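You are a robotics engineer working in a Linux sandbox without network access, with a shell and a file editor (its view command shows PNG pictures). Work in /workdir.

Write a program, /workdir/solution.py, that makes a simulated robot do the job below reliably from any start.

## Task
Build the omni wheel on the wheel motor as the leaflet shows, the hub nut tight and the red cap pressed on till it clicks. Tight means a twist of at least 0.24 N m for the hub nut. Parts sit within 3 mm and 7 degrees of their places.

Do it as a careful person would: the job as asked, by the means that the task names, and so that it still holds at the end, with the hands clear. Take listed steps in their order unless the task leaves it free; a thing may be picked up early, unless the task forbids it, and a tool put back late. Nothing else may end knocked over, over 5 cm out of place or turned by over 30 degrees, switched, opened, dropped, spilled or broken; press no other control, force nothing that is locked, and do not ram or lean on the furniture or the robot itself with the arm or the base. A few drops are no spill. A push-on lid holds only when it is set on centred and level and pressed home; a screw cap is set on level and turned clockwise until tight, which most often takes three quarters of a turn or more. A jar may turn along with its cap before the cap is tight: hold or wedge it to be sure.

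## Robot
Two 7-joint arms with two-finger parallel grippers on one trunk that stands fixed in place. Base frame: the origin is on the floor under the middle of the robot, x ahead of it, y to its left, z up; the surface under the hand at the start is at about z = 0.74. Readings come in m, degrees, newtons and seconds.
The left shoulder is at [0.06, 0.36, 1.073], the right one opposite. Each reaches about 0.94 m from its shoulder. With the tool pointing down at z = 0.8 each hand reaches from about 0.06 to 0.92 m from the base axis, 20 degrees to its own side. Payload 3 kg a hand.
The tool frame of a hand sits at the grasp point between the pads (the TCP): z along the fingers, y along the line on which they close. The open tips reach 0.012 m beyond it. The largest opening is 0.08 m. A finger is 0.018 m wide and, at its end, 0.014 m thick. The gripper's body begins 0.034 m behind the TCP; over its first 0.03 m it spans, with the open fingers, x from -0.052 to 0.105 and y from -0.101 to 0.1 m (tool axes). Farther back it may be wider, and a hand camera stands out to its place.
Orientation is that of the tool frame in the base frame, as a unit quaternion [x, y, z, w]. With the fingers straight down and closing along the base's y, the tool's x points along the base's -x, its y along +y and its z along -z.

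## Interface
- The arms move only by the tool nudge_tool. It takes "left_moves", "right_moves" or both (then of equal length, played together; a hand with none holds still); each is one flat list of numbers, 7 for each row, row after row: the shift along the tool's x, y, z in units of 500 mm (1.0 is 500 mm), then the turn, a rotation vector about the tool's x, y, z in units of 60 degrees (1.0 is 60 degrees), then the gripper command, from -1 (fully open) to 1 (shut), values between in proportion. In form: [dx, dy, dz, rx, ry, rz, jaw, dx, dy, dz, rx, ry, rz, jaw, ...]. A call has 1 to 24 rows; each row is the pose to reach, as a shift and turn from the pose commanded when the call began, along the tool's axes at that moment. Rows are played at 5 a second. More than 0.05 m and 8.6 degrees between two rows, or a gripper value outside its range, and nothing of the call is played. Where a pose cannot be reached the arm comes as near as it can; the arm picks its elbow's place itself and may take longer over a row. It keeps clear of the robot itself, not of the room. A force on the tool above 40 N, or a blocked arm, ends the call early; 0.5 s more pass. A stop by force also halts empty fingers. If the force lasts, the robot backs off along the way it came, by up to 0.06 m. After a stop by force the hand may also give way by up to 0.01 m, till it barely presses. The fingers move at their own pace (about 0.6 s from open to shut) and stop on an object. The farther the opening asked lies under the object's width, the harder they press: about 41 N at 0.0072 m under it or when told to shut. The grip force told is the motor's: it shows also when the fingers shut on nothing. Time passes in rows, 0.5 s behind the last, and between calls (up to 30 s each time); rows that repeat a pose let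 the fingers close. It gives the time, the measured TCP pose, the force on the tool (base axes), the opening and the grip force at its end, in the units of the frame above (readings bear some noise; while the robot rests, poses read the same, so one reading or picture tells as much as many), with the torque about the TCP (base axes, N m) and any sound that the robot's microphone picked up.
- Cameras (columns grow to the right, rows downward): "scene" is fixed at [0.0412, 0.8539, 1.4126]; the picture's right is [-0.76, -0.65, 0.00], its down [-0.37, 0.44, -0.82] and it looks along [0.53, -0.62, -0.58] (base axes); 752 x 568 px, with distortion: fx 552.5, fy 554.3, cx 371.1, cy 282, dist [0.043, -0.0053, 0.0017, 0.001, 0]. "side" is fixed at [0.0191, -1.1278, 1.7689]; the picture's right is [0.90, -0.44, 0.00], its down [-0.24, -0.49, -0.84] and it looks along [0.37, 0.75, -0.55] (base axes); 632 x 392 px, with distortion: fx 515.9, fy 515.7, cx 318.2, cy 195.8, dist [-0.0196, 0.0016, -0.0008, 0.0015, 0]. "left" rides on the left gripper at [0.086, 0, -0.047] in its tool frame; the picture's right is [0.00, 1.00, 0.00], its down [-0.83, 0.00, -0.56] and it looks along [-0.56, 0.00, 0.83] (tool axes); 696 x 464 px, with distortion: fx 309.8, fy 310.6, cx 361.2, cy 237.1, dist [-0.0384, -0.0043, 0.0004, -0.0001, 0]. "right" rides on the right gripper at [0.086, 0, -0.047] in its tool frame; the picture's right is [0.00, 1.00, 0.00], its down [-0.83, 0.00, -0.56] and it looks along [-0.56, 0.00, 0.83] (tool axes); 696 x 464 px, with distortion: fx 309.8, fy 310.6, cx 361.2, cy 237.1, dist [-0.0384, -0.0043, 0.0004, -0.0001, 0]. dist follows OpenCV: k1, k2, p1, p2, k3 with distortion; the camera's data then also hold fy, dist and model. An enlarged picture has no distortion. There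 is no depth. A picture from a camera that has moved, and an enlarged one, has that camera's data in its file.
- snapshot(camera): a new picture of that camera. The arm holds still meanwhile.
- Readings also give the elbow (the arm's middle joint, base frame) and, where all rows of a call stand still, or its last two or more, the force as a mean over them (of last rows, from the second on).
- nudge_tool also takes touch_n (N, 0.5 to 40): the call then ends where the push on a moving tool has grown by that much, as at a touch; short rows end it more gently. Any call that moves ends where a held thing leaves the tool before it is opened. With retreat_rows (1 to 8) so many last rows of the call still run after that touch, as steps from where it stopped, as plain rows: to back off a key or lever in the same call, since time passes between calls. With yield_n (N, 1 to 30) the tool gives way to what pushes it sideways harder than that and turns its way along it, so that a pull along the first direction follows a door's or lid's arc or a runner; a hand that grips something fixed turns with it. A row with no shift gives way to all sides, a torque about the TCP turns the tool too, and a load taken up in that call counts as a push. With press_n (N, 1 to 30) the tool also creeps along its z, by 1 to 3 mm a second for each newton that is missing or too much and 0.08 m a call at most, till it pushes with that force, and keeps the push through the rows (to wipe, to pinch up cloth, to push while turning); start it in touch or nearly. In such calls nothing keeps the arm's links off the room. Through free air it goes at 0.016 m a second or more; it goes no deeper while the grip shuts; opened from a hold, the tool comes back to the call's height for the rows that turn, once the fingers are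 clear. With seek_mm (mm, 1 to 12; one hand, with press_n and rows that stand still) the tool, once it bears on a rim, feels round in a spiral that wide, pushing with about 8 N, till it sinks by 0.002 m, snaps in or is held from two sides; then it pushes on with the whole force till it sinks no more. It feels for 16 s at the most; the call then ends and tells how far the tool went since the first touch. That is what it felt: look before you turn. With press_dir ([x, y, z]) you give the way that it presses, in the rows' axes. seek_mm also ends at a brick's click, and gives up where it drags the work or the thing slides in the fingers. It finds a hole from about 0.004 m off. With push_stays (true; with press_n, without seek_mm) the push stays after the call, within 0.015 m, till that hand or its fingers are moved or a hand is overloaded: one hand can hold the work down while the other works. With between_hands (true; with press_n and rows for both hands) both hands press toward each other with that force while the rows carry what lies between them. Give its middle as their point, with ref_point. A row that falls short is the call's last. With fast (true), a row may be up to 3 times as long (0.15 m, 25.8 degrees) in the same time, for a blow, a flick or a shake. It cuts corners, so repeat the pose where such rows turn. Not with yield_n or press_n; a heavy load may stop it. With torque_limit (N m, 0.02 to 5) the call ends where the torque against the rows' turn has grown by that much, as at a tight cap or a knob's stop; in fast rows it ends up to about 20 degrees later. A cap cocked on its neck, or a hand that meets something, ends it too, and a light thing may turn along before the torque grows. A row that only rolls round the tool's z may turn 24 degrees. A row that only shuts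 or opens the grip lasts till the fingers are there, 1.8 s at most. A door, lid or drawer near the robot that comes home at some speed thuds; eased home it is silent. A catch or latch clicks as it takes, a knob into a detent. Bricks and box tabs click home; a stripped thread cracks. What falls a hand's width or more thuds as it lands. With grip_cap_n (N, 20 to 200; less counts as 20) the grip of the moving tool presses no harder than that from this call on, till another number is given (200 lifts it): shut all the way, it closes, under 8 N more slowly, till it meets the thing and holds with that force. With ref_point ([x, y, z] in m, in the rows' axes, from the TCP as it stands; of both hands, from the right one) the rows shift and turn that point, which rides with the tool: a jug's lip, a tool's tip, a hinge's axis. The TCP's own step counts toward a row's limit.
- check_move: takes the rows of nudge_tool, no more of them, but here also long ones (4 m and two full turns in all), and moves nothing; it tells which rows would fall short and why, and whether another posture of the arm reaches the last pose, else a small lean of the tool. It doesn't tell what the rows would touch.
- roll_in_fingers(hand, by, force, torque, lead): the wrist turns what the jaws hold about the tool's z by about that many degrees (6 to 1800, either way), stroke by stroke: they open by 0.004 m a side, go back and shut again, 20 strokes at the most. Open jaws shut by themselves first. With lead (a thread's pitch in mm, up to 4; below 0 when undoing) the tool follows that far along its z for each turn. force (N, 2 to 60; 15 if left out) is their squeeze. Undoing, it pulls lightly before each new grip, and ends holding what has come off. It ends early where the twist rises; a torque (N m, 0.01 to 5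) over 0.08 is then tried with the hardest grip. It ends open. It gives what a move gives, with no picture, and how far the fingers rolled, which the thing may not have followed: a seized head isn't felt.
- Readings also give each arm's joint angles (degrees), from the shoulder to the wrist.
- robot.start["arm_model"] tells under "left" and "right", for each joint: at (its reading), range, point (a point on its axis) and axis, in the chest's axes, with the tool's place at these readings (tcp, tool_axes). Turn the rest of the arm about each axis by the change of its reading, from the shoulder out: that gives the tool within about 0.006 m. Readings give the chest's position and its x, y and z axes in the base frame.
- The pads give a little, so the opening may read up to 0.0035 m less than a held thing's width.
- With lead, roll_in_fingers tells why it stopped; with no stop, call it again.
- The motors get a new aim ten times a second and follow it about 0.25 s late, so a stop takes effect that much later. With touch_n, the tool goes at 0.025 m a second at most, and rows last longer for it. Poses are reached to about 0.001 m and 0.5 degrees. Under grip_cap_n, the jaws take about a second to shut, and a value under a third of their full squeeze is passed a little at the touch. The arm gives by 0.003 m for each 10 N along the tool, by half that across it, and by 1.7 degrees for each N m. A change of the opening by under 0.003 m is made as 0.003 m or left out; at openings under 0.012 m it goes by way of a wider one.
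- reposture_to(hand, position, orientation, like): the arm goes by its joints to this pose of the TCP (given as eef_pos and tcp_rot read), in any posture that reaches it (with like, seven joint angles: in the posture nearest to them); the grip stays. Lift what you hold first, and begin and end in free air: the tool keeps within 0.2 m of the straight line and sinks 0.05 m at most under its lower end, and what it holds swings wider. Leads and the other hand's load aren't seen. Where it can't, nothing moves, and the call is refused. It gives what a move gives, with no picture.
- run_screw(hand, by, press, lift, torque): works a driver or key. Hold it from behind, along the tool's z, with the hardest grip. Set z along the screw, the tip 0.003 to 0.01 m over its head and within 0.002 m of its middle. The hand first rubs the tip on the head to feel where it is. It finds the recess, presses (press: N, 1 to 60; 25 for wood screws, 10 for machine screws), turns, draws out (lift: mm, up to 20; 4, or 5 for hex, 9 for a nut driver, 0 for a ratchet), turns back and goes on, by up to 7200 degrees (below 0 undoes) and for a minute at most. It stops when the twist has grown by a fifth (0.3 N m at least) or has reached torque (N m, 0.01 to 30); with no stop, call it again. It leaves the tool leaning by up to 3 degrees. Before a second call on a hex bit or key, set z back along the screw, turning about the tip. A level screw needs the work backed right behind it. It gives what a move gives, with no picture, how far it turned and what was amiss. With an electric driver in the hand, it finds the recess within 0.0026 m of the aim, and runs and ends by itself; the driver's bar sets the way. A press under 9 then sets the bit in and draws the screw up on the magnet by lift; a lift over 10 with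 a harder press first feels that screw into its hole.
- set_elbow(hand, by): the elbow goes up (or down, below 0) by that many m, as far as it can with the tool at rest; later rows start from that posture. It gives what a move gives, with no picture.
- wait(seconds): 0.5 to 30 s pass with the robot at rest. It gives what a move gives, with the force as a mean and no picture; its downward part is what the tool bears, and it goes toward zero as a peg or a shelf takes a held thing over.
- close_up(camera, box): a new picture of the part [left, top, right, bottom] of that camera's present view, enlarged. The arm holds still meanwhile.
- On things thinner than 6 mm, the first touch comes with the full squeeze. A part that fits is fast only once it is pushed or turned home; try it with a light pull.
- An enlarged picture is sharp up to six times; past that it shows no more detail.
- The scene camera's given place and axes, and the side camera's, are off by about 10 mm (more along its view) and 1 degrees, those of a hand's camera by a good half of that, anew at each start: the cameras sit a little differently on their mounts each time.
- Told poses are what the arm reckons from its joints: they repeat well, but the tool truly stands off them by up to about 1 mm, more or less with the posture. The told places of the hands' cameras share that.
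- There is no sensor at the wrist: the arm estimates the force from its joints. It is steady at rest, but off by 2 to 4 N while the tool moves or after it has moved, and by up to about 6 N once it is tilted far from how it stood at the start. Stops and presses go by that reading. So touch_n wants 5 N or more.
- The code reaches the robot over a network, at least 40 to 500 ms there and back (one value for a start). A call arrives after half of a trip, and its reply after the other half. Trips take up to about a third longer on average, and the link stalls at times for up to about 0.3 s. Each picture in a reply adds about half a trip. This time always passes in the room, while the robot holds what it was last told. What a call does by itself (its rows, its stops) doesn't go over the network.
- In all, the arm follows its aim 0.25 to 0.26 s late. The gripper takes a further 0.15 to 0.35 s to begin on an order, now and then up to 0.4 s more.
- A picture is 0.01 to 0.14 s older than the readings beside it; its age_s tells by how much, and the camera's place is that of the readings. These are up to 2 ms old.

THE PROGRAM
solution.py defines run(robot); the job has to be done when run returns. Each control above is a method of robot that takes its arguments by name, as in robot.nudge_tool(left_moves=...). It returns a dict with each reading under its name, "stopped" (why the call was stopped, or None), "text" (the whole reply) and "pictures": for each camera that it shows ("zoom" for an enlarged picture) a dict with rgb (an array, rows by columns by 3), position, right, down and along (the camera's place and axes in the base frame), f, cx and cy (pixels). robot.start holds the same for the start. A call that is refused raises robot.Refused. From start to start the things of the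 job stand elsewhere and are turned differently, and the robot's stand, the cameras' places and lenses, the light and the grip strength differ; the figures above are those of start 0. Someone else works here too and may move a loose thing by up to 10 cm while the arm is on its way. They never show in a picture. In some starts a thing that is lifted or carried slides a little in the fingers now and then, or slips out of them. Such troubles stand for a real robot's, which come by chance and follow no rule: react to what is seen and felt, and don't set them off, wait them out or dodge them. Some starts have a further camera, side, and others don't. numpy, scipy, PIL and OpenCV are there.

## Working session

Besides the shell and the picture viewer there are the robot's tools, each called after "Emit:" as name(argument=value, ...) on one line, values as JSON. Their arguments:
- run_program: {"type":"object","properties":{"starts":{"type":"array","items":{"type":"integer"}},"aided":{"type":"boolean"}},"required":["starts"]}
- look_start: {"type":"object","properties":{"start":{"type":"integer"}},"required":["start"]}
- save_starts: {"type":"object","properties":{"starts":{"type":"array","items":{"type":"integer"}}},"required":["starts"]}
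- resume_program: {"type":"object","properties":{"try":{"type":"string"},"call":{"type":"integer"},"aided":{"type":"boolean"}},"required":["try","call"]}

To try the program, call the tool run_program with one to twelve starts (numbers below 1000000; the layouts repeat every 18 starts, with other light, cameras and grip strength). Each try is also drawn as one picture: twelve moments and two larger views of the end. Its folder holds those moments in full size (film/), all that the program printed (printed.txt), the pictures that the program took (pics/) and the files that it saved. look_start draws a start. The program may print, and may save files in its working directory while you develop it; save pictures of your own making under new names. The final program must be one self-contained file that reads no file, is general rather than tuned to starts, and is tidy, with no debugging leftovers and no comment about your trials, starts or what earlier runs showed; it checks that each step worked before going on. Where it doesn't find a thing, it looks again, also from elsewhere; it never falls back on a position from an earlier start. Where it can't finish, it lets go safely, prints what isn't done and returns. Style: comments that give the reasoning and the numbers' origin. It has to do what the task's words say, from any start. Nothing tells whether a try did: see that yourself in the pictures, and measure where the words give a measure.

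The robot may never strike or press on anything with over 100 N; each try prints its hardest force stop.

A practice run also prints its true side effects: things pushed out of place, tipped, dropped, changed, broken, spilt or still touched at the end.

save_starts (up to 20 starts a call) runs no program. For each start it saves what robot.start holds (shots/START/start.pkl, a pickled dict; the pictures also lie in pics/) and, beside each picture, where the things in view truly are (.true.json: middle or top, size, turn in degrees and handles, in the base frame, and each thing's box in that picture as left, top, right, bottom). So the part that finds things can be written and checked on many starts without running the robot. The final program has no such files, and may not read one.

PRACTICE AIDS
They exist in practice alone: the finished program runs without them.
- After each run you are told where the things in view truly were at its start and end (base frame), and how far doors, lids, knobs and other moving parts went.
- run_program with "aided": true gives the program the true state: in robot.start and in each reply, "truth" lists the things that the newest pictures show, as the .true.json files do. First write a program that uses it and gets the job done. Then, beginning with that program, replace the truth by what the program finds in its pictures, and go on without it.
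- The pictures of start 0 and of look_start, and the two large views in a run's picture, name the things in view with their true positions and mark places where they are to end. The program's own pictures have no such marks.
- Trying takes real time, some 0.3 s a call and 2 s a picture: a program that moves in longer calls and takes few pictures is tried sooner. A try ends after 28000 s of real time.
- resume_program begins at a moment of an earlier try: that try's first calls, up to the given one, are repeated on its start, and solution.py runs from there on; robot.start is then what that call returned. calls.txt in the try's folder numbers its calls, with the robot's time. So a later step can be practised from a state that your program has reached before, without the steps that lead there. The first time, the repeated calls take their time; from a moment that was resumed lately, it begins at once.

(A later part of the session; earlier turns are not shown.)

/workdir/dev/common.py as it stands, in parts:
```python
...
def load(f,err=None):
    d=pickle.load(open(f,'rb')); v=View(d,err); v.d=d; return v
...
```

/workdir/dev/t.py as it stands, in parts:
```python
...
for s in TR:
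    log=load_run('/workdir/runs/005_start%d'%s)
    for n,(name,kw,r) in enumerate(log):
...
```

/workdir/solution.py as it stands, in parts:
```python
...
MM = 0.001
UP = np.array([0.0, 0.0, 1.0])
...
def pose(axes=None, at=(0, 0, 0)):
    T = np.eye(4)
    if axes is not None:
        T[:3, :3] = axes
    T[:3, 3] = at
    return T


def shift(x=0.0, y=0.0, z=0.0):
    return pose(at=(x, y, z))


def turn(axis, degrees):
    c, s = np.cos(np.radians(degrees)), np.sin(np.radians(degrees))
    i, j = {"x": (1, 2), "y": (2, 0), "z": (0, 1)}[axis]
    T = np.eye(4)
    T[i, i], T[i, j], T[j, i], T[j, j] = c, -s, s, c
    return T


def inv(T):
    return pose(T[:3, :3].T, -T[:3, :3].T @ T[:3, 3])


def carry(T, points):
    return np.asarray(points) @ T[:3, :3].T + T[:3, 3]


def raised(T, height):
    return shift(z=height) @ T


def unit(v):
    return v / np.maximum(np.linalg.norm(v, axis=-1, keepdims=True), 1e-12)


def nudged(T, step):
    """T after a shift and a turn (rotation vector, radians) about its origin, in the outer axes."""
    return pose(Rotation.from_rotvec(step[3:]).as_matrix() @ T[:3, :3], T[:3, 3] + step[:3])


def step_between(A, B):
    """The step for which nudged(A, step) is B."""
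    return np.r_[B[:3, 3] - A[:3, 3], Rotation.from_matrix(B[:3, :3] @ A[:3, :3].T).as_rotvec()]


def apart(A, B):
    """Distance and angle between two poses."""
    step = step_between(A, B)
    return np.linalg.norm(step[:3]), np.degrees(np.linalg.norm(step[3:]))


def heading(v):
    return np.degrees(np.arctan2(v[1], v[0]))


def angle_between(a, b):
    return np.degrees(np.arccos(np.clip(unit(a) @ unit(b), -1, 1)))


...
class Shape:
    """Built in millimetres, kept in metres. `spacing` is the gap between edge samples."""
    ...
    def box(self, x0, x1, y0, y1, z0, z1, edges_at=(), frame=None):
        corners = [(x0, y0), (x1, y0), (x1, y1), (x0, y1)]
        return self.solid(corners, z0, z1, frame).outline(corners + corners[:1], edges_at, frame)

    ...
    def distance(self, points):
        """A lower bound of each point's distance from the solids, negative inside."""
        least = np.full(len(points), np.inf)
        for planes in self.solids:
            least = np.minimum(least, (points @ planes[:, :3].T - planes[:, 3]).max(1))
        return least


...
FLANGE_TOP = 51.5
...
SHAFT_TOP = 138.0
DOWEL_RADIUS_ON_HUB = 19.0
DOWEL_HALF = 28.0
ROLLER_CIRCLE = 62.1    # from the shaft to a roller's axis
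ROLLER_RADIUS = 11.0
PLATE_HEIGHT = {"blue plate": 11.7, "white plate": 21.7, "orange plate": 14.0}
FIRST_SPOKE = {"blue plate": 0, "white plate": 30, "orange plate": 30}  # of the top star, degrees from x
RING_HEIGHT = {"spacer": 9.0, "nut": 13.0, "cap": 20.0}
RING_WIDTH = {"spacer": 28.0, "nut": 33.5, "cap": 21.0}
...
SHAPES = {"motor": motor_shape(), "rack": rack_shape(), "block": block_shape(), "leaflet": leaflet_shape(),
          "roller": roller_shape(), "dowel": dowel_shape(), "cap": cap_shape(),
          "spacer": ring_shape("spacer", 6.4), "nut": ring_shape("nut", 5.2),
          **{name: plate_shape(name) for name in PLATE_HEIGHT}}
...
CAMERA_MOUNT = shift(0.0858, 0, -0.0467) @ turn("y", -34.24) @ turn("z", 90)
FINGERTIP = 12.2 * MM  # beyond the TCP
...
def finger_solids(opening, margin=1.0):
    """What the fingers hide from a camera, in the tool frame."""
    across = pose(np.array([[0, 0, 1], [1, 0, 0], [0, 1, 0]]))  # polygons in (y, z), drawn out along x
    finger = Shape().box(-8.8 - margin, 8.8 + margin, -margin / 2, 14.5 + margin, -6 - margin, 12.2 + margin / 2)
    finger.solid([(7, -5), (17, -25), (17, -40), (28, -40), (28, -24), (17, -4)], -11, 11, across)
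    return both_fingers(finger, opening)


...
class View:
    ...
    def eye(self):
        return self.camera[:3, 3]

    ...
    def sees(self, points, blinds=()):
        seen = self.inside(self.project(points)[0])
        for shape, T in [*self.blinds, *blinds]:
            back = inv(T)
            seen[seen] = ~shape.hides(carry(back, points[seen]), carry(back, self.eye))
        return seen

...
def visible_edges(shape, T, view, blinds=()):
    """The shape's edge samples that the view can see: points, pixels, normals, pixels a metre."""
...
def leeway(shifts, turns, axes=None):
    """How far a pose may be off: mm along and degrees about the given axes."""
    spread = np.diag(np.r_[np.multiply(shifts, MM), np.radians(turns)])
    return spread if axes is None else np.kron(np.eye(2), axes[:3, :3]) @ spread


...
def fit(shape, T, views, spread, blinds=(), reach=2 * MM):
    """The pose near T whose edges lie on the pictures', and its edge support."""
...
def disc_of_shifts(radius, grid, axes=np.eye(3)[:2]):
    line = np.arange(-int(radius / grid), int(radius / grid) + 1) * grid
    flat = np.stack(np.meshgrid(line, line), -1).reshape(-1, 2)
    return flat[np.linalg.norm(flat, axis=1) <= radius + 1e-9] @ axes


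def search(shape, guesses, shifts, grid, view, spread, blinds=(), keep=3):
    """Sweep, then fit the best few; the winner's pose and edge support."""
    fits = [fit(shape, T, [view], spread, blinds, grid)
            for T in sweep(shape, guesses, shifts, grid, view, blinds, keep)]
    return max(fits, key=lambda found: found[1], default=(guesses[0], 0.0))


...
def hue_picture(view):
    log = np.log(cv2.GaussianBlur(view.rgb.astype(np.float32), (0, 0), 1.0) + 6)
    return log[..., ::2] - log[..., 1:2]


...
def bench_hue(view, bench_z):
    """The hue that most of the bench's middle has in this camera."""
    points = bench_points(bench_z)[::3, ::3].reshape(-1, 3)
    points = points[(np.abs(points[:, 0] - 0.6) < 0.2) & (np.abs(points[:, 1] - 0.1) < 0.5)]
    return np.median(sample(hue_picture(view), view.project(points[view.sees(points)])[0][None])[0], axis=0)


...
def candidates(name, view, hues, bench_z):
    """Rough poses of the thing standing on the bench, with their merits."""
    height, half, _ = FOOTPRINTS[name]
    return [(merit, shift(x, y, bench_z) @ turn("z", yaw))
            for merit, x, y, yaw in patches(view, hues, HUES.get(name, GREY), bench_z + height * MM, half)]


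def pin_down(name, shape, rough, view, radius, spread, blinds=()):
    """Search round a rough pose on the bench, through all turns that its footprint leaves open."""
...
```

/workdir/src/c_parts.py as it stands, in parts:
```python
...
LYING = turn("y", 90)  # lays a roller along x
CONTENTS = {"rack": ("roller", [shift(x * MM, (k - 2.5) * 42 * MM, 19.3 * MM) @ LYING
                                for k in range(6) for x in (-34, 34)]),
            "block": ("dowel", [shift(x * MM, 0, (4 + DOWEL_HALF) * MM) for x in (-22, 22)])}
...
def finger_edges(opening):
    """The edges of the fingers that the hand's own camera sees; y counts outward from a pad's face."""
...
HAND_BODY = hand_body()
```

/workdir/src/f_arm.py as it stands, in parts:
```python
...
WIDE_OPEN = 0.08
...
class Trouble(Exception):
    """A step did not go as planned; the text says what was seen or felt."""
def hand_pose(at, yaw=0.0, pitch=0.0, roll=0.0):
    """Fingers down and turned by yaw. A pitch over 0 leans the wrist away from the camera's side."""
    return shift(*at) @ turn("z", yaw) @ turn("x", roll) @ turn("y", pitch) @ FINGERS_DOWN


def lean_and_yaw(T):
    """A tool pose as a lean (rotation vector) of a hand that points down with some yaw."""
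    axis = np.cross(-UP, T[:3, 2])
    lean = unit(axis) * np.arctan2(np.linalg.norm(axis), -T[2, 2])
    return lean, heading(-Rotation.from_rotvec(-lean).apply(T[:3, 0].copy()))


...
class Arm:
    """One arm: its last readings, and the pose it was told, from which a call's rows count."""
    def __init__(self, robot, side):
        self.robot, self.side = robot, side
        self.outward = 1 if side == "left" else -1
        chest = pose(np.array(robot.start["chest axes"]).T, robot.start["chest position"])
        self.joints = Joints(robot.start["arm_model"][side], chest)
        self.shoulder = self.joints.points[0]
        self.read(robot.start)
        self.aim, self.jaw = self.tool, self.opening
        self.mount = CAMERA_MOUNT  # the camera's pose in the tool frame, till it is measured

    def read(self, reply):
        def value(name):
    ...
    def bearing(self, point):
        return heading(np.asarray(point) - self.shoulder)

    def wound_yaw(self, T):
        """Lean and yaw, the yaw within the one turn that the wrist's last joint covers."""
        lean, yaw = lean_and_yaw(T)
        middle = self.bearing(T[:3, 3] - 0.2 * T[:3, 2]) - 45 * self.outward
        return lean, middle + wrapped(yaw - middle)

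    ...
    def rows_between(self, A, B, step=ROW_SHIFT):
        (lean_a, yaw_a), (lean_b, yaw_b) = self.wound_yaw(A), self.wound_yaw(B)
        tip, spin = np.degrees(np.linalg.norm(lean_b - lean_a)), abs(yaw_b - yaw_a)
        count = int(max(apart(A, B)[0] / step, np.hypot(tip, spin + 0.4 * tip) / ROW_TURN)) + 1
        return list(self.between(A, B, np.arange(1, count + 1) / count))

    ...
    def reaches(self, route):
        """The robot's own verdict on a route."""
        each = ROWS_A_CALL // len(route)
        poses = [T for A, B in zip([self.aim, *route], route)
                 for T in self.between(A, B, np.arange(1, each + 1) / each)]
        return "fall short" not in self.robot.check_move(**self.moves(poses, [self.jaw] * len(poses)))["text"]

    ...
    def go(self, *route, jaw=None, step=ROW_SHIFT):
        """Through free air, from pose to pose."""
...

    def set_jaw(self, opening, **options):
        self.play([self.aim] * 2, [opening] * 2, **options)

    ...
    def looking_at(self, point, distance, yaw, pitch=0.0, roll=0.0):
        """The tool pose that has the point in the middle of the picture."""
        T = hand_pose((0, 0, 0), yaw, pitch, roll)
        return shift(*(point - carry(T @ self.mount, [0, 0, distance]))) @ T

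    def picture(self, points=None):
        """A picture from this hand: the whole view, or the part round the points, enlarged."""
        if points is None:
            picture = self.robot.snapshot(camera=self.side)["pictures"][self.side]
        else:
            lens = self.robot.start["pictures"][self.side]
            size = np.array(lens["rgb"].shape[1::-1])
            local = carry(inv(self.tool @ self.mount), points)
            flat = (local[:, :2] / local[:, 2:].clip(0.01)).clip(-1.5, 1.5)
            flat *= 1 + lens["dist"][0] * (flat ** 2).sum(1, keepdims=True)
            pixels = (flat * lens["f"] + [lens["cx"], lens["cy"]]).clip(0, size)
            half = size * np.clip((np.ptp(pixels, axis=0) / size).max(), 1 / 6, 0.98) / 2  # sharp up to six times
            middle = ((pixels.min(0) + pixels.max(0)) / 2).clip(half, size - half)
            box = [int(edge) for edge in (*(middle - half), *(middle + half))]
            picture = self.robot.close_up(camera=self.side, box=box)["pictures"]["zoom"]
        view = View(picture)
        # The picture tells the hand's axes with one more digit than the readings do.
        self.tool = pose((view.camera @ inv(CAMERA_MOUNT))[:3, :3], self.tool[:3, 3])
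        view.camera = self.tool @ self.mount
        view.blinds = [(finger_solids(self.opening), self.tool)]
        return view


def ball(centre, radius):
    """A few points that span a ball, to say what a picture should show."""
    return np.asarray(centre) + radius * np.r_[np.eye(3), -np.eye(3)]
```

View /workdir/dev/s.png

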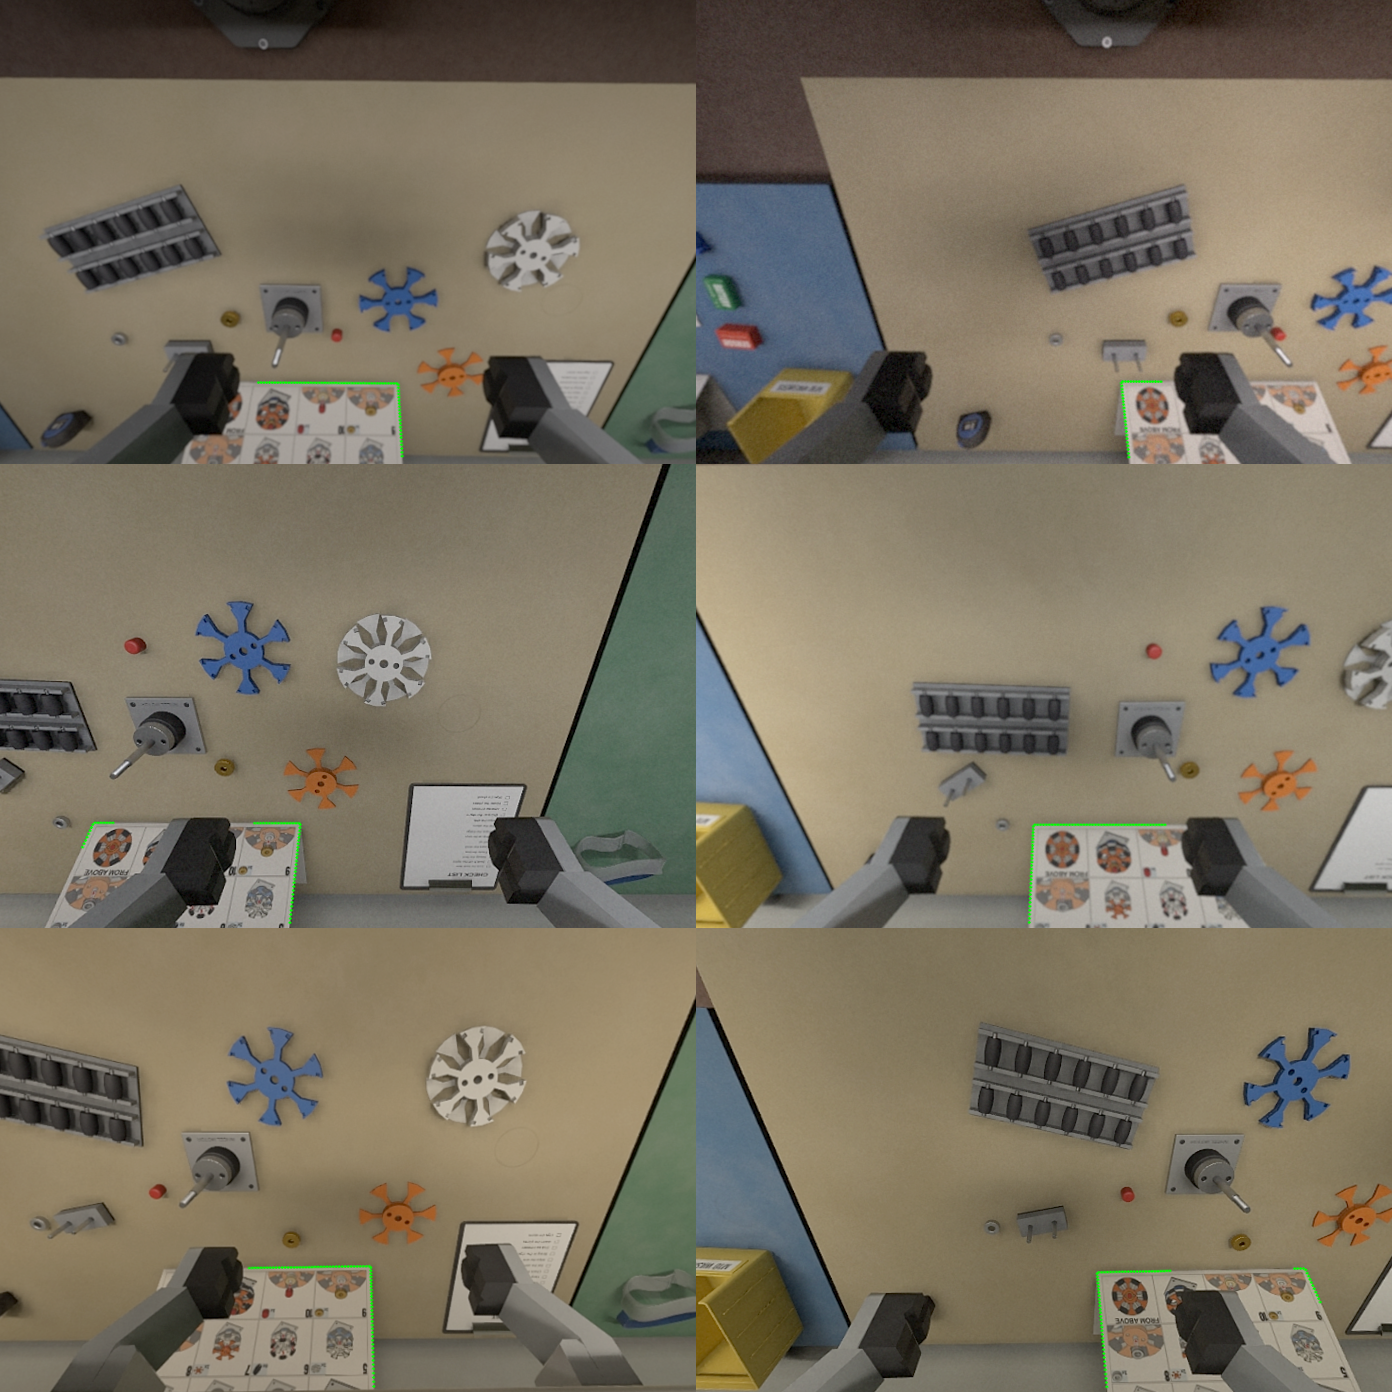

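```bash
cd /workdir && cat > src/g_bench.py <<'EOF'


# --------------------------------------------------------------------------
# The bench: what stands where, and how the hands get about
# --------------------------------------------------------------------------

KIT = ("block", "rack", *PLATE_HEIGHT, *RING_HEIGHT)
ON_BENCH = leeway([10, 10, 1.5], [0.3, 0.3, 10])
FOUND = 0.5  # edge support from which a fit is believed


@dataclass(eq=False)
class Thing:
    kind: str
    pose: np.ndarray
    holder: "Thing" = None  # the rack, block or motor that it sits on

    @property
    def shape(self):
        return SHAPES[self.kind]

    @property
    def at(self):
        return self.pose[:3, 3]


def filled(kind):
    """The thing's shape, a rack or block with all that belongs in it."""
    shape = Shape().add(SHAPES[kind], np.eye(4))
    part, places = CONTENTS.get(kind, (None, []))
    for place in places:
        shape.add(SHAPES[part], place)
    return shape


def span(shape, T, margin):
    """Points that a picture has to show to have the shape in it, with a margin."""
    return (carry(T, shape.corners)[:, None] + ball(np.zeros(3), margin)).reshape(-1, 3)


class Bench:
    def __init__(self, robot):
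        self.robot = robot
        self.arms = [Arm(robot, "left"), Arm(robot, "right")]
        self.z = 0.74  # as the task gives it, till the motor's foot is measured
        self.things = []
        self.motor = None
        self.hues = {}  # of the bench top, for each hand's camera
        self.unparked = list(self.arms)

    def loose(self, kind):
        return [thing for thing in self.things if thing.kind == kind and thing.holder is not self.motor]

    def on(self, holder):
        return [thing for thing in self.things if thing.holder is holder]

    def blinds(self, *but):
        return [(thing.shape, thing.pose) for thing in self.things if thing not in but]

    def cloud(self, *but):
        return np.concatenate([np.zeros((0, 3))] + [carry(T, shape.cloud) for shape, T in self.blinds(*but)])

    def move(self, thing, T):
        """Note a new pose; what sits on the thing goes along."""
        change = T @ inv(thing.pose)
        for each in (thing, *self.on(thing)):
            each.pose = change @ each.pose

    def forget(self, thing):
        self.things = [each for each in self.things if thing not in (each, each.holder)]

    def clearance(self, shape, T, cloud, most=0.03):
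        """How far the shape at T keeps from the cloud and the bench top, up to `most`."""
        local = carry(inv(T), cloud)
        near = ((local > shape.corners.min(0) - most) & (local < shape.corners.max(0) + most)).all(1)
        return min(shape.distance(local[near]).min(initial=most), carry(T, shape.corners)[:, 2].min() - self.z)

    # ---- getting about

    def route(self, arm, goal):
        """Up, across and down, no higher than it takes to pass everything by 2 cm."""
        cloud = self.cloud()
        hand = Shape().add(HAND_BODY, np.eye(4), False).add(finger_solids(arm.opening), np.eye(4), False)
        if arm.load:
            low, high = arm.load.shape.corners.min(0) / MM, arm.load.shape.corners.max(0) / MM
            hand.box(*np.c_[low, high].ravel(), frame=arm.hold)
        start = arm.aim
        for z in max(start[2, 3], goal[2, 3]) + np.arange(0, 0.35, 0.02):
            A, B = raised(start, z - start[2, 3]), raised(goal, z - goal[2, 3])
            if all(self.clearance(hand, T, cloud) > 0.02 for T in [A, *arm.rows_between(A, B, 0.02)][::-1]):
                break
        return [T for T, height in ((A, z - start[2, 3]), (B, z - goal[2, 3])) if height > MM] + [goal]

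    def travel(self, arm, goal, jaw=None):
        for other in self.unparked:
            if other is not arm:
                self.park(other)
        self.unparked = [arm]
        arm.go(*self.route(arm, goal), jaw=jaw)

    def park(self, arm):
        """Beside its own shoulder, out of the other arm's way and high above the bench."""
        rest = hand_pose((arm.shoulder[0] + 0.3, arm.shoulder[1] + 0.19 * arm.outward, self.z + 0.36), 20 * arm.outward)
        arm.go(*self.route(arm, rest))
        self.unparked = [other for other in self.unparked if other is not arm]

    def look_from_above(self, arm, point, distance, yaws=range(0, 360, 45)):
        """Bring the hand's camera to an easy pose that looks down on the point. False if there is none."""
        cloud = self.cloud()
        poses = [arm.looking_at(point, distance, arm.bearing(point) + yaw, pitch) for yaw in yaws for pitch in (0, 20)]
        poses = [T for T in poses if self.clearance(HAND_BODY, T, cloud, 0.06) > 0.05]
        if poses:
            strain = arm.strain([[T] for T in poses])
            cost = strain + [apart(arm.tool, T)[1] / 400 + angle_between((T @ arm.mount)[:3, 2], -UP) / 100
                             for T in poses]
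            for best in np.argsort(cost)[:3]:
                if strain[best] < 1.2 and arm.reaches([poses[best]]):
                    self.travel(arm, poses[best], None if arm.load else WIDE_OPEN)
                    return True
        return False

    # ---- finding things

    def overview(self, arm):
        """The hand camera's whole view, and its hues against the bench top's."""
        view = arm.picture()
        hues = hue_picture(view)
        if arm not in self.hues:
            self.hues[arm] = bench_hue(view, self.z)
        return view, hues - self.hues[arm]

    def spot(self, arm, kind, view, hues, spread=ON_BENCH):
        """Enlarge the likeliest patches till the thing's edges fit one. Gives the thing or None."""
        shape = filled(kind)
        view.blinds, own = view.blinds + self.blinds(), view.blinds
        guesses = candidates(kind, view, hues, self.z)
        view.blinds = own
        for merit, rough in guesses[:3]:
            if merit < 0.6 * guesses[0][0] or merit < (0.15 if kind in PLATE_HEIGHT else 0.4):
                break
            if view.sees(carry(rough, shape.cloud), self.blinds()).mean() < 0.8:
                continue
            zoom = arm.picture(span(shape, rough, 0.015))
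            T, support = pin_down(kind, shape, rough, zoom, 0.025, spread, self.blinds())
            note("spot", kind, f"merit {merit:.2f} support {support:.2f}", T, see=(zoom, [(shape, T)]))
            if support > FOUND:
                thing = Thing(kind, T)
                self.things.append(thing)
                self.count_contents(thing, zoom)
                return thing
        return None

    def count_contents(self, holder, view):
        kind, places = CONTENTS.get(holder.kind, (None, []))
        for place in places:
            T, support = fit(SHAPES[kind], holder.pose @ place, [view], leeway([0.5] * 3, [1] * 3), self.blinds(), MM)
            note("  holds", kind, f"{support:.2f}")
            if support > 0.3:
                self.things.append(Thing(kind, holder.pose @ place, holder))

    def survey(self, kinds, about=None):
        """Look for these things, first round a point and then all over the bench. Gives those not found."""
        kinds = list(kinds)
        points = [self.motor.at + (x, y, 0) for x in (0, 0.15, -0.2) for y in (-0.2, 0.25, 0)]
        if about is not None:
            points = [np.r_[about[:2], self.z]] + sorted(points, key=lambda point: np.linalg.norm(point - about))
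        for point in points:
            for arm in sorted(self.arms, key=lambda arm: np.linalg.norm(point - arm.shoulder)
                              - 0.1 * (arm in self.unparked)):
                if kinds and self.look_from_above(arm, point, 0.45):
                    view, hues = self.overview(arm)
                    kinds = [kind for kind in kinds if not self.spot(arm, kind, view, hues)]
                    break
        return kinds

    def find_motor_and_leaflet(self):
        """From high up near the robot, where nothing on the bench can be in the way."""
        leaflet, unknown_mount = None, leeway([20, 20, 10], [1, 1, 10])
        for sideways in (0.2, 0.05, 0.4):
            for arm in self.arms:
                self.travel(arm, hand_pose((0.42, sideways * arm.outward, self.z + 0.4), pitch=4), WIDE_OPEN)
                view, hues = self.overview(arm)
                self.motor = self.motor or self.spot(arm, "motor", view, hues, unknown_mount)
                if self.motor and not leaflet:
                    guesses = [shift(*self.motor.at) @ shift(0.2) @ turn("z", yaw) for yaw in range(-30, 31, 3)]
                    T, support = search(SHAPES["leaflet"], guesses, disc_of_shifts(0.3, 8 * MM), 8 * MM, view,
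                                        unknown_mount)
                    note("leaflet", f"{support:.2f}", T)
                    if support > 0.8:
                        self.things.append(Thing("leaflet", T))
                        return
        if not self.motor:
            raise Trouble("the motor is not to be seen")

    def calibrate(self, arm):
        """Measure how the camera sits on the hand: the motor tells which way is up, the fingers the rest."""
        for yaws in ([0], [-45], [45]):
            if not self.look_from_above(arm, self.motor.at + 0.06 * UP, 0.3, yaws):
                continue
            arm.rest()
            motor_view = arm.picture(span(self.motor.shape, self.motor.pose, 0.025))
            finger_view = arm.picture(carry(arm.tool, [[0, -0.07, 0], [0, 0.07, 0]]))
            motor, support = pin_down("motor", self.motor.shape, self.motor.pose, motor_view, 0.035,
                                      leeway([20, 20, 10], [1, 1, 10]))
            level = nudged(np.eye(4), np.r_[0, 0, 0, np.cross(motor[:3, 2], UP)])
            camera = pose(level[:3, :3] @ motor_view.camera[:3, :3], motor_view.eye)
            finger_view.camera, finger_view.blinds = camera, []
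            ray = unit(arm.tool[:3, 3] - finger_view.eye)
            across = np.array([camera[:3, 0], np.cross(ray, camera[:3, 0])])
            tool, finger_support = search(finger_edges(arm.opening),
                                          [shift(*(ray * depth * MM)) @ arm.tool for depth in range(-20, 21, 2)],
                                          disc_of_shifts(0.02, MM, across), MM, finger_view,
                                          leeway([10] * 3, [0.01, 0.01, 1]), keep=5)
            note("calibrate", arm.side, f"{support:.2f} {finger_support:.2f}",
                 see=(finger_view, [(finger_edges(arm.opening), tool)]))
            if min(support, finger_support) > 0.65:
                arm.mount = inv(tool) @ camera
                motor = arm.tool @ arm.mount @ inv(motor_view.camera) @ motor
                self.motor.pose = shift(*motor[:3, 3]) @ turn("z", heading(motor[:3, 0]))
                self.z = motor[2, 3]
                note("  mount", (step_between(CAMERA_MOUNT, arm.mount) * [1e3, 1e3, 1e3, 57, 57, 57]).round(2), motor)
                return
        raise Trouble(f"the {arm.side} camera can't be measured in")
EOF
cat > src/h_plan.py <<'EOF'


# --------------------------------------------------------------------------
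# Choosing the hand and the grip
# --------------------------------------------------------------------------

@dataclass
class Grip:
    tool: np.ndarray  # in the part's frame
    width: float
    opening: float
    cost: float = 0.0


def tips_at(frame, pitch=0.0):
    """The tool pose whose lowest finger corner is level with the frame's origin, the pads over it."""
    sin, cos = np.sin(np.radians(pitch)), np.cos(np.radians(pitch))
    return frame @ hand_pose((3 * MM * sin, 0, FINGERTIP * cos + 8.8 * MM * abs(sin)), pitch=pitch)


def grips_for(kind):
    if kind == "roller":
        # By the rubber's end faces, just above the pins. The palm then lies along the wheel's rim,
        # clear of the shaft, and the fingers centre the roller in its gap.
        return [Grip(tips_at(inv(LYING) @ shift(z=2.8 * MM)), 36 * MM, 46 * MM)]
    if kind == "dowel":
        # The hand leans, or its palm would come down on the shaft.
        return [Grip(tips_at(shift(z=(DOWEL_HALF - 21) * MM), pitch), 8 * MM, 26 * MM, cost)
                for pitch, cost in ((28, 0), (-28, 0.6))]
    if kind in PLATE_HEIGHT:
        # By a spoke's neck, the hub on the camera's side: the shaft then rises in front of the palm.
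        low = 0.6 if kind == "orange plate" else PLATE_HEIGHT[kind] - 10.5
        return [Grip(tips_at(turn("z", FIRST_SPOKE[kind] + spoke) @ shift(39.5 * MM, 0, low * MM)), 9 * MM, 15 * MM)
                for spoke in (0, 60, 120)]
    low, width = {"spacer": 1.5, "nut": 3.5, "cap": 4}[kind], RING_WIDTH[kind] * MM
    return [Grip(tips_at(shift(z=low * MM), pitch), width, width + 14 * MM, abs(pitch) / 30)
            for pitch in (0, 25, 40)]


def symmetries(kind):
    """The turns after which the part looks the same and stands the same way up."""
    if kind == "roller":
        return [np.eye(4), turn("x", 180)]
    return [turn("z", yaw) for yaw in range(0, 360, 180 if kind in PLATE_HEIGHT else 15)]


@dataclass
class Plan:
    arm: Arm
    part: Thing
    grip: Grip
    pick: np.ndarray  # the tool's pose in the part's frame, with the symmetry that suits
    goal: np.ndarray  # the pose that the part, as gripped, is to get
    cost: float


def crowding(bench, T, opening, cloud):
    """The cost of a hand coming down to T: infinite where it would touch, 0 with a centimetre to spare."""
    body = min(bench.clearance(HAND_BODY, raised(T, height), cloud, 0.012) for height in (0, 0.025, 0.05, 0.08))
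    above_tips = cloud[cloud[:, 2] > carry(T, finger_solids(opening, 0).corners)[:, 2].min() + 2 * MM]
    fingers = bench.clearance(finger_solids(opening, 0), raised(T, 2 * MM), above_tips, 2 * MM)
    if body < 2.5 * MM or fingers < 0.3 * MM:
        return np.inf
    return (1 - body / 0.012) ** 2 + (1 - fingers / (2 * MM)) ** 2


def make_plan(bench, parts, goals, upright_only=False):
    """The easiest way for either hand to bring one of the parts to one of the goals, or None."""
    kind = parts[0].kind
    clouds = {part: bench.cloud(part) for part in parts}
    plans = []
    for grip in grips_for(kind)[:1 if upright_only else None]:
        picks = [(crowding(bench, part.pose @ S @ grip.tool, grip.opening, clouds[part]), part, S @ grip.tool)
                 for part in parts for S in symmetries(kind)]
        places = [(crowding(bench, goal @ S @ grip.tool, grip.width + 5 * MM, clouds[parts[0]]), goal @ S)
                  for goal in goals for S in symmetries(kind)]
        for arm in bench.arms:
            def awkward(T):
                return (arm.wound_yaw(T)[1] - arm.bearing(T[:3, 3]) + 45 * arm.outward) / 200

            starts = [(cost, part, pick, awkward(part.pose @ pick)) for cost, part, pick in picks if cost < np.inf]
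            ends = [(cost, goal, awkward(goal @ grip.tool)) for cost, goal in places if cost < np.inf]
            # Each hand takes from its own end of the rack, which leaves the other what it can reach.
            plans += [Plan(arm, part, grip, pick, goal, grip.cost + first + second + 0.3 * (a * a + b * b)
                           + 0.3 * abs(a - b) + 0.4 * (arm not in bench.unparked)
                           + 1.5 * np.linalg.norm(part.at - arm.shoulder))
                      for first, part, pick, a in starts for second, goal, b in ends]
    ranked = []
    for arm in bench.arms:
        own = sorted((plan for plan in plans if plan.arm is arm), key=lambda plan: plan.cost)
        own = own[:40] + own[40::max(len(own) // 60, 1)]
        routes = [[raised(plan.part.pose @ plan.pick, 0.15), plan.part.pose @ plan.pick,
                   raised(plan.goal @ plan.grip.tool, 0.1), plan.goal @ plan.grip.tool] for plan in own]
        if routes:
            ranked += [(plan.cost + 2 * strain, plan, route)
                       for plan, route, strain in zip(own, routes, arm.strain(routes)) if strain < 1.5]
    for cost, plan, route in sorted(ranked, key=lambda item: item[0])[:12]:
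        if plan.arm.reaches(route):
            note("plan", kind, plan.arm.side, f"cost {cost:.2f} of {len(ranked)}",
                 *(f"{lean_and_yaw(T)[1]:.0f}/{angle_between(T[:3, 2], -UP):.0f}" for T in route[1::2]))
            return plan
    return None
EOF
cat > src/i_build.py <<'EOF'


# --------------------------------------------------------------------------
# Building the wheel
# --------------------------------------------------------------------------

DOWEL_DEPTH = 12.0
NOTCH_DEPTH = 3.0  # from a plate's top down to a seated roller's axis


class Builder:
    def __init__(self, robot):
        self.robot = robot
        self.bench = Bench(robot)

    def get_ready(self):
        bench = self.bench
        bench.find_motor_and_leaflet()
        for arm in bench.arms:
            bench.calibrate(arm)
        bench.survey(KIT)

    # ---- where things go

    def built(self, kind):
        return [thing for thing in self.bench.on(self.bench.motor) if thing.kind == kind]

    def top_plate(self):
        return next((thing for kind in reversed(PLATE_HEIGHT) for thing in self.built(kind)), None)

    def seats(self, kind):
        """The free places for the next part of this kind."""
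        motor, plate = self.bench.motor.pose, self.top_plate()
        if kind == "dowel":
            seats = [motor @ shift(side * DOWEL_RADIUS_ON_HUB * MM, 0, (FLANGE_TOP - DOWEL_DEPTH + DOWEL_HALF) * MM)
                     for side in (-1, 1)]
        elif kind == "roller":
            seats = [plate.pose @ turn("z", FIRST_SPOKE[plate.kind] + 30 + gap)
                     @ shift(ROLLER_CIRCLE * MM, 0, (PLATE_HEIGHT[plate.kind] - NOTCH_DEPTH) * MM)
                     @ turn("z", 90) @ LYING for gap in range(0, 360, 60)]
        else:
            heights = {**PLATE_HEIGHT, **RING_HEIGHT}
            below = sum(list(heights.values())[:list(heights).index(kind)])
            seats = [motor @ shift(z=(FLANGE_TOP + below) * MM)]
        return [seat for seat in seats
                if all(np.linalg.norm(seat[:3, 3] - thing.at) > 0.012 for thing in self.built(kind))]

    # ---- picking up

    def confirm(self, arm, part):
        """Measure the part from just above it. False if it isn't there any more."""
        bench, holder = self.bench, part.holder
        arm.rest()
        view = arm.picture(span(part.shape, part.pose, 0.035 if holder else 0.012))
        if holder:
            shape = Shape().add(holder.shape, np.eye(4))
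            for each in bench.on(holder):
                shape.add(each.shape, inv(holder.pose) @ each.pose)
            T, support = search(shape, [holder.pose], disc_of_shifts(5 * MM, MM), MM, view,
                                leeway([3, 3, 2], [0.1, 0.1, 1]), bench.blinds(holder, *bench.on(holder)), keep=1)
            note("  holder", f"{support:.2f}", T, see=(view, [(shape, T)]))
            if support < FOUND:
                return False
            bench.move(holder, T)
            play = leeway([0.2, 0.2, 1], [0.5] * 3, part.pose) if part.kind == "roller" else leeway([0.3, 0.3, 0.1], [0.5] * 3)
            T, support = fit(part.shape, part.pose, [view], play, bench.blinds(part), MM)
        else:
            T, support = search(part.shape, [part.pose], disc_of_shifts(8 * MM, MM), MM, view,
                                leeway([3, 3, 2], [0.1, 0.1, 3]), bench.blinds(part), keep=2)
        note("  confirm", f"{support:.2f}", T, "moved", (step_between(part.pose, T)[:3] / MM).round(1),
             see=(view, [(part.shape, T)]))
        if support < 0.4:
            return False
        part.pose = T
        return True

    def pick_up(self, plan):
        bench, arm, part, grip = self.bench, plan.arm, plan.part, plan.grip
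        bench.travel(arm, raised(part.pose @ plan.pick, 0.04), grip.opening)
        if not self.confirm(arm, part):
            raise Trouble(f"the {part.kind} isn't where it was")
        target = part.pose @ plan.pick
        arm.home_in(raised(target, 0.025))
        arm.home_in(raised(target, 0.012))
        touched = arm.home_in(target, touch_n=7)
        note("  down", touched, (step_between(target, arm.tool)[:3] / MM).round(1), arm.force)
        arm.set_jaw(0, grip_cap_n=GRIP)
        note("  grip", f"{arm.opening / MM:.1f} {arm.squeeze}", (step_between(target, arm.tool)[:3] / MM).round(1), arm.force)
        if abs(arm.opening - grip.width + 1.5 * MM) > 3 * MM:
            raise Trouble(f"the fingers shut to {arm.opening / MM:.0f} mm on the {part.kind}")
        hold = inv(arm.tool) @ part.pose @ plan.pick @ inv(grip.tool)
        # The fingers centre and square the part; only the shifts along the pads and the pitch stay.
        arm.load, arm.hold = part, nudged(inv(grip.tool), step_between(inv(grip.tool), hold) * [1, 0, 1, 0, 1, 0])
        bench.things.remove(part)
        arm.go(raised(arm.aim, 0.03), step=0.01)

    # ---- setting down

    def measure_hold(self, arm):
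        part = arm.load
        expected = arm.tool @ arm.hold
        view = arm.picture(span(part.shape, expected, 0.008))
        T, support = fit(part.shape, expected, [view], leeway([1, 0.2, 1], [0.5, 2, 0.5], arm.tool), self.bench.blinds())
        note("  hold", f"{support:.2f}", (step_between(arm.hold, inv(arm.tool) @ T) * [1e3, 1e3, 1e3, 57, 57, 57]).round(1),
             see=(view, [(part.shape, T)]))
        arm.hold = inv(arm.tool) @ T

    def measure_wheel(self, arm, base):
        """Fit the motor, or the plate that takes the rollers, in a new picture."""
        bench = self.bench
        shape = Shape().add(base.shape, np.eye(4))
        others = [] if base is not bench.motor else [thing for thing in bench.on(base) if thing.kind != "roller"]
        view = arm.picture(span(shape, base.pose, 0.003))
        if arm.load:
            view.blinds.append((arm.load.shape, arm.tool @ arm.hold))
        T, support = fit(shape, base.pose, [view], leeway([2, 2, 1.5], [0.1, 0.1, 1.5]), bench.blinds(base))
        note("  wheel", base.kind, f"{support:.2f}", T, see=(view, [(shape, T)]))
        change = T @ inv(base.pose)
        bench.move(bench.motor, shift(*(T[:3, 3] - base.at)) @ bench.motor.pose)
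        base.pose = T
        return change, view

    def set_in(self, plan):
        bench, arm, part = self.bench, plan.arm, plan.part
        kind, goal = part.kind, plan.goal
        base = self.top_plate() if kind == "roller" else bench.motor
        entry = {"dowel": DOWEL_DEPTH * MM, "roller": (NOTCH_DEPTH + 2) * MM}.get(
            kind, bench.motor.at[2] + SHAFT_TOP * MM - goal[2, 3])
        bench.travel(arm, raised(goal @ inv(arm.hold), entry + 0.022))
        arm.rest()
        self.measure_hold(arm)
        goal = self.measure_wheel(arm, base)[0] @ goal
        target = goal @ inv(arm.hold)
        for gap in (0.011, 0.003):
            arm.home_in(raised(target, entry + gap))
            note("  above", (step_between(raised(target, entry + gap), arm.tool)[:3] / MM).round(1), arm.force)
        touched = arm.home_in(raised(target, -0.006), touch_n=8)
        note("  in", touched, (step_between(target, arm.tool)[:3] / MM).round(1), arm.force)
        if kind == "nut":
            return self.tighten(plan, target)
        if kind == "cap":
            arm.play([arm.aim] * 10, press_n=25)
            note("  press", (step_between(target, arm.tool)[:3] / MM).round(1), arm.force, arm.text[-300:])
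        part.pose, part.holder = goal, bench.motor
        self.let_go(plan)
        arm.rest()
        _, view = self.measure_wheel(arm, base)
        T, support = fit(part.shape, part.pose, [view], leeway([1, 1, 2], [2, 2, 2]), bench.blinds(part))
        note("  seated", f"{support:.2f}", (step_between(np.eye(4), inv(part.pose) @ T) * [1e3, 1e3, 1e3, 57, 57, 57]).round(1),
             see=(view, [(part.shape, T)]))

    def let_go(self, plan):
        arm = plan.arm
        arm.set_jaw(plan.grip.width + 5 * MM)
        self.bench.things.append(plan.part)
        arm.load = None
        arm.go(raised(arm.aim, 0.04), step=0.015)

    def tighten(self, plan, target):
        arm, part = plan.arm, plan.part
        for _ in range(6):
            reply = self.robot.roll_in_fingers(hand=arm.side, by=720, force=25, torque=0.3, lead=1.5)
            arm.read(reply)
            arm.aim, arm.jaw = arm.tool, arm.opening
            note("  roll", reply["stopped"], (step_between(target, arm.tool)[:3] / MM).round(1), arm.force, arm.text.split("chest axes")[1][60:])
            arm.picture(ball(arm.tool[:3, 3], 0.04))
            if reply["stopped"]:
                break
        part.pose, part.holder = plan.goal, self.bench.motor
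        self.let_go(plan)

    def add(self, kind):
        plan = make_plan(self.bench, self.bench.loose(kind), self.seats(kind), upright_only=kind == "nut")
        if not plan:
            raise Trouble(f"no hand can bring the {kind} to its place")
        self.pick_up(plan)
        self.set_in(plan)


GRIP = 40
STEPS = ["dowel"] * 2 + ["blue plate"] + ["roller"] * 2 + ["white plate"] + ["roller"] * 2 + ["orange plate", "spacer", "nut", "cap"]


def run(robot):
    builder = Builder(robot)
    builder.get_ready()
    for kind in STEPS:
        checkpoint(builder)
        builder.add(kind)
EOF
python3 - <<'EOF'
p='/workdir/src/f_arm.py'; s=open(p).read()
s=s.replace('''till it is measured
''','''till it is measured
        self.load, self.hold = None, None  # the part in the fingers, and its pose in the tool frame
''')
s=s.replace('''    def set_jaw(self''','''    def home_in(self, T, **options):
        """A short move that counts from where the hand is, so it makes up for the arm's lag."""
        self.aim = self.tool
        return self.play(self.rows_between(self.aim, T, 0.006), **options)

    def set_jaw(self''')
open(p,'w').write(s)
EOF
cat > dev/rec.py <<'EOF'

# ---- practice recorder (not part of the final program)
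import pickle as _pk, time as _tm, traceback as _tb, io as _io
class _Rec:
    def __init__(s, robot):
        s._r=robot; s.start=robot.start; s.Refused=robot.Refused; s.log=[('start',{},s._strip(robot.start))]; s.n=0; s.real={}; s.clock=0
    def _strip(s,r):
        r=dict(r); r['pictures']={c:{k:v for k,v in p.items() if k!='rgb'} for c,p in r['pictures'].items()}; return r
    def __getattr__(s,name):
        f=getattr(s._r,name)
        def call(**kw):
            s.n+=1; t=_tm.time()
            try: r=f(**kw)
            except s.Refused as e:
                s.log.append((name,kw,str(e))); note('REFUSED',name,str(e)); raise
            a=s.real.setdefault(name,[0,0]); a[0]+=1; a[1]=round(a[1]+_tm.time()-t,1); s.clock=r.get('clock',s.clock)
            extra=[l for l in r['text'].split('\n') if not l.startswith(('left','right','chest','clock'))]
            if extra and name not in ('snapshot','close_up','check_move'): note('   TEXT',' | '.join(extra)[:400])
            s.log.append((name,kw,s._strip(r))); return r
        return call
_NOTES=[]; _SEEN=[]; _CP=[]
def note(*a,see=None):
    def f(x):
        if isinstance(x,np.ndarray) and x.shape==(4,4): return '%s y%.1f t%.1f'%(np.round(x[:3,3]*1e3,1),heading(x[:3,0]),angle_between(x[:3,2],UP))
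        return str(x)
    np.set_printoptions(suppress=True,linewidth=170)
    line='%d %.0fs '%(REC.n,REC.clock)+' '.join(map(f,a)); _NOTES.append(line)
    if globals().get('ECHO'): print(line)
    if see:
        view,items=see; im=np.ascontiguousarray((255*(view.rgb/255.)**0.7).astype(np.uint8))
        for k,(sh,T) in enumerate(items):
            for p in visible_edges(sh,T,view)[1]: cv2.circle(im,tuple(np.rint(p*16).astype(int).tolist()),14,((0,255,0),(255,255,0),(0,255,255))[k%3],-1,cv2.LINE_AA,4)
        cv2.putText(im,line[:70],(3,16),0,.55,(255,255,0),1,cv2.LINE_AA)
        _SEEN.append((REC.n,line,cv2.imencode('.jpg',im[...,::-1],[1,85])[1].tobytes()))
class _P(_pk.Pickler):
    def persistent_id(s,o):
        if o is REC: return 'robot'
        if isinstance(o,type) and globals().get(o.__name__) is o: return o.__name__
class _U(_pk.Unpickler):
    def persistent_load(s,k): return REC if k=='robot' else globals()[k]
def checkpoint(b):
    f=_io.BytesIO(); _P(f).dump(b); _CP.append((REC.n,f.getvalue())); note('=== checkpoint')
_run=run
def run(robot):
    global REC
    REC=_Rec(robot); t=_tm.time(); c=_tm.process_time()
    try: _run(REC)
    except Exception: note('CRASH',_tb.format_exc()[-900:]); print(_tb.format_exc()[-300:])
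    finally:
        note('real %.0f cpu %.0f'%(_tm.time()-t,_tm.process_time()-c),REC.real)
        _pk.dump(REC.log,open('log.pkl','wb')); _pk.dump(_SEEN,open('seen.pkl','wb')); _pk.dump(_CP,open('cp.pkl','wb')); open('notes.txt','w').write('\n'.join(_NOTES)+'\n')
EOF
cat > dev/seen.py <<'EOF'
# usage: seen.py RUN COLS n1 n2 ... | pattern
import sys,pickle,cv2,numpy as np,re,glob
ims=[]; cols=int(sys.argv[2]); sel=sys.argv[3:]
for d in sorted(glob.glob('/workdir/runs/'+sys.argv[1])) or [sys.argv[1]]:
  for n,line,b in pickle.load(open(d+'/seen.pkl','rb')):
    if any((s.isdigit() and int(s)==n) or (re.fullmatch(r'\d+-\d+',s) and int(s.split('-')[0])<=n<=int(s.split('-')[1])) or (not s[0].isdigit() and re.search(s,line)) for s in sel):
        im=cv2.imdecode(np.frombuffer(b,np.uint8),1); cv2.putText(im,d.split('/')[-1],(3,im.shape[0]-6),0,.6,(0,255,255),1,cv2.LINE_AA); ims.append(im)
ims=ims[:24]; W=min(696,1600//cols); H=W*2//3
sh=np.zeros((H*((len(ims)+cols-1)//cols),W*cols,3),np.uint8)
for k,i in enumerate(ims): sh[k//cols*H:k//cols*H+H,k%cols*W:k%cols*W+W]=cv2.resize(i,(W,H),interpolation=cv2.INTER_AREA)
cv2.imwrite('/workdir/dev/s.png',sh); print(len(ims))
EOF
cat > dev/mk.sh <<'EOF'
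cd /workdir && cat src/*.py $@ dev/rec.py > solution.py && python3 -c "exec(open('solution.py').read())" && wc -l solution.py
EOF
sh dev/mk.sh
```

```text
1435 solution.py
```

Emit:
run_program(starts=[0])

```text
start 0: the program ran to its end; ended at 11 s after 6 calls; force stops 0; side effects: none; picture: runs/006_start0/film.png
truly, at the start (base frame, m): blue star plate middle [0.691, 0.386, 0.746], turned 96.0 degrees; white star plate middle [0.584, 0.601, 0.751], turned -107.0 degrees; orange star plate middle [0.882, 0.511, 0.747], turned -74.0 degrees; rubber roller middle [0.514, 0.022, 0.759], turned 18.0 degrees; rubber roller middle [0.527, -0.018, 0.759], turned 18.0 degrees; rubber roller middle [0.539, -0.058, 0.759], turned 18.0 degrees; rubber roller middle [0.552, -0.098, 0.759], turned 18.0 degrees; rubber roller middle [0.565, -0.138, 0.759], turned 18.0 degrees; rubber roller middle [0.578, -0.178, 0.759], turned 18.0 degrees; rubber roller middle [0.579, 0.043, 0.759], turned 18.0 degrees; rubber roller middle [0.591, 0.003, 0.759], turned 18.0 degrees; rubber roller middle [0.604, -0.037, 0.759], turned 18.0 degrees; rubber roller middle [0.617, -0.077, 0.759], turned 18.0 degrees; rubber roller middle [0.63, -0.117, 0.759], turned 18.0 degrees; rubber roller middle [0.643, -0.157, 0.759], turned 18.0 degrees; drive dowel middle [0.818, -0.004, 0.772], turned -89.0 degrees
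truly, at the end (base frame, m): blue star plate middle [0.691, 0.386, 0.746], turned 96.0 degrees; white star plate middle [0.584, 0.601, 0.751], turned -107.0 degrees; orange star plate middle [0.882, 0.511, 0.747], turned -74.0 degrees; rubber roller middle [0.514, 0.022, 0.759], turned 18.0 degrees; rubber roller middle [0.527, -0.018, 0.759], turned 18.0 degrees; rubber roller middle [0.539, -0.058, 0.759], turned 18.0 degrees; rubber roller middle [0.552, -0.098, 0.759], turned 18.0 degrees; rubber roller middle [0.565, -0.138, 0.759], turned 18.0 degrees; rubber roller middle [0.578, -0.178, 0.759], turned 18.0 degrees; rubber roller middle [0.579, 0.043, 0.759], turned 18.0 degrees; rubber roller middle [0.591, 0.003, 0.759], turned 18.0 degrees; rubber roller middle [0.604, -0.037, 0.759], turned 18.0 degrees; rubber roller middle [0.617, -0.077, 0.759], turned 18.0 degrees; rubber roller middle [0.63, -0.117, 0.759], turned 18.0 degrees; rubber roller middle [0.643, -0.157, 0.759], turned 18.0 degrees; drive dowel middle [0.818, -0.004, 0.772], turned -89.0 degrees
tion.py", line 969, in travel
    arm.go(*self.route(arm, goal), jaw=jaw)
    ~~~~~~^^^^^^^^^^^^^^^^^^^^^^^^^^^^^^^^^
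  File "solution.py", line 827, in go
    raise Trouble(f"the {self.side} arm stopped on its way: {stopped}")
<run_path>.Trouble: the left arm stopped on its way: the arm fell short
```

```bash
cd /workdir && cat runs/006_start0/notes.txt | head -8; python3 - <<'EOF'
import pickle,numpy as np
np.set_printoptions(suppress=True,linewidth=170,precision=4)
log=pickle.load(open('/workdir/runs/006_start0/log.pkl','rb'))
for n in (2,6):
    print(np.array(log[n][1]['left_moves']).reshape(-1,7)[[0,-1]]*[500,500,500,60,60,60,1],len(log[n][1]['left_moves'])/7); print(log[n][2]['text'][:330])
print(log[5][2]['text'][-300:])
EOF
```

```text
4 5s spot motor merit 0.90 support 0.82 [722.6 189.8 739.9] y89.5 t0.6
4 5s leaflet 1.00 [917.6 187.6 744. ] y-0.4 t0.2
6 11s CRASH C)
         ~~~~^^^^^
  File "solution.py", line 1381, in run
    builder.get_ready()
    ~~~~~~~~~~~~~~~~~^^
  File "solution.py", line 1215, in get_ready
[[  0.0001   0.0414 -20.7      0.      -0.      -0.      -1.    ]
 [116.426  -18.7244 -20.737    0.1225   4.      -0.2251  -1.    ]] 5.0
clock: 5.3
left_eef_pos: [0.4197, 0.2003, 1.1392]
left_tcp_rot: [0.001, 1.0, 0.0, -0.031]
left_contact_force: [1.3, -0.1, -0.6]
left_moment: [0.09, 0.24, 0.13]
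left_opening: 0.08
left_gripper_force: 0.0
left_joint angles: [13.0, -28.0, 8.8, 135.6, 5.5, 75.6, 19.0]
left_elbow: [-0.0171, 0.365, 1.3901]
right_eef_pos: [0.3602, -0.5
[[ -36.6479   -0.9773   -2.4761   -0.5899    1.9481    1.7761   -1.    ]
 [-301.4303   -7.8157  102.2519   -2.9838   16.0498   14.1138   -1.    ]] 13.0
clock: 10.6
left_eef_pos: [0.7091, 0.1933, 1.1385]
left_tcp_rot: [0.121, 0.978, 0.021, -0.17]
left_contact_force: [-0.4, 3.5, -1.2]
left_moment: [-0.26, 0.08, 0.2]
left_opening: 0.08
left_gripper_force: 0.0
left_joint angles: [12.3, 48.2, 5.7, 33.1, -3.8, 118.6, 1.5]
left_elbow: [0.3421, 0.29, 1.2229]
left hand out of reach, app
every row is in reach
```

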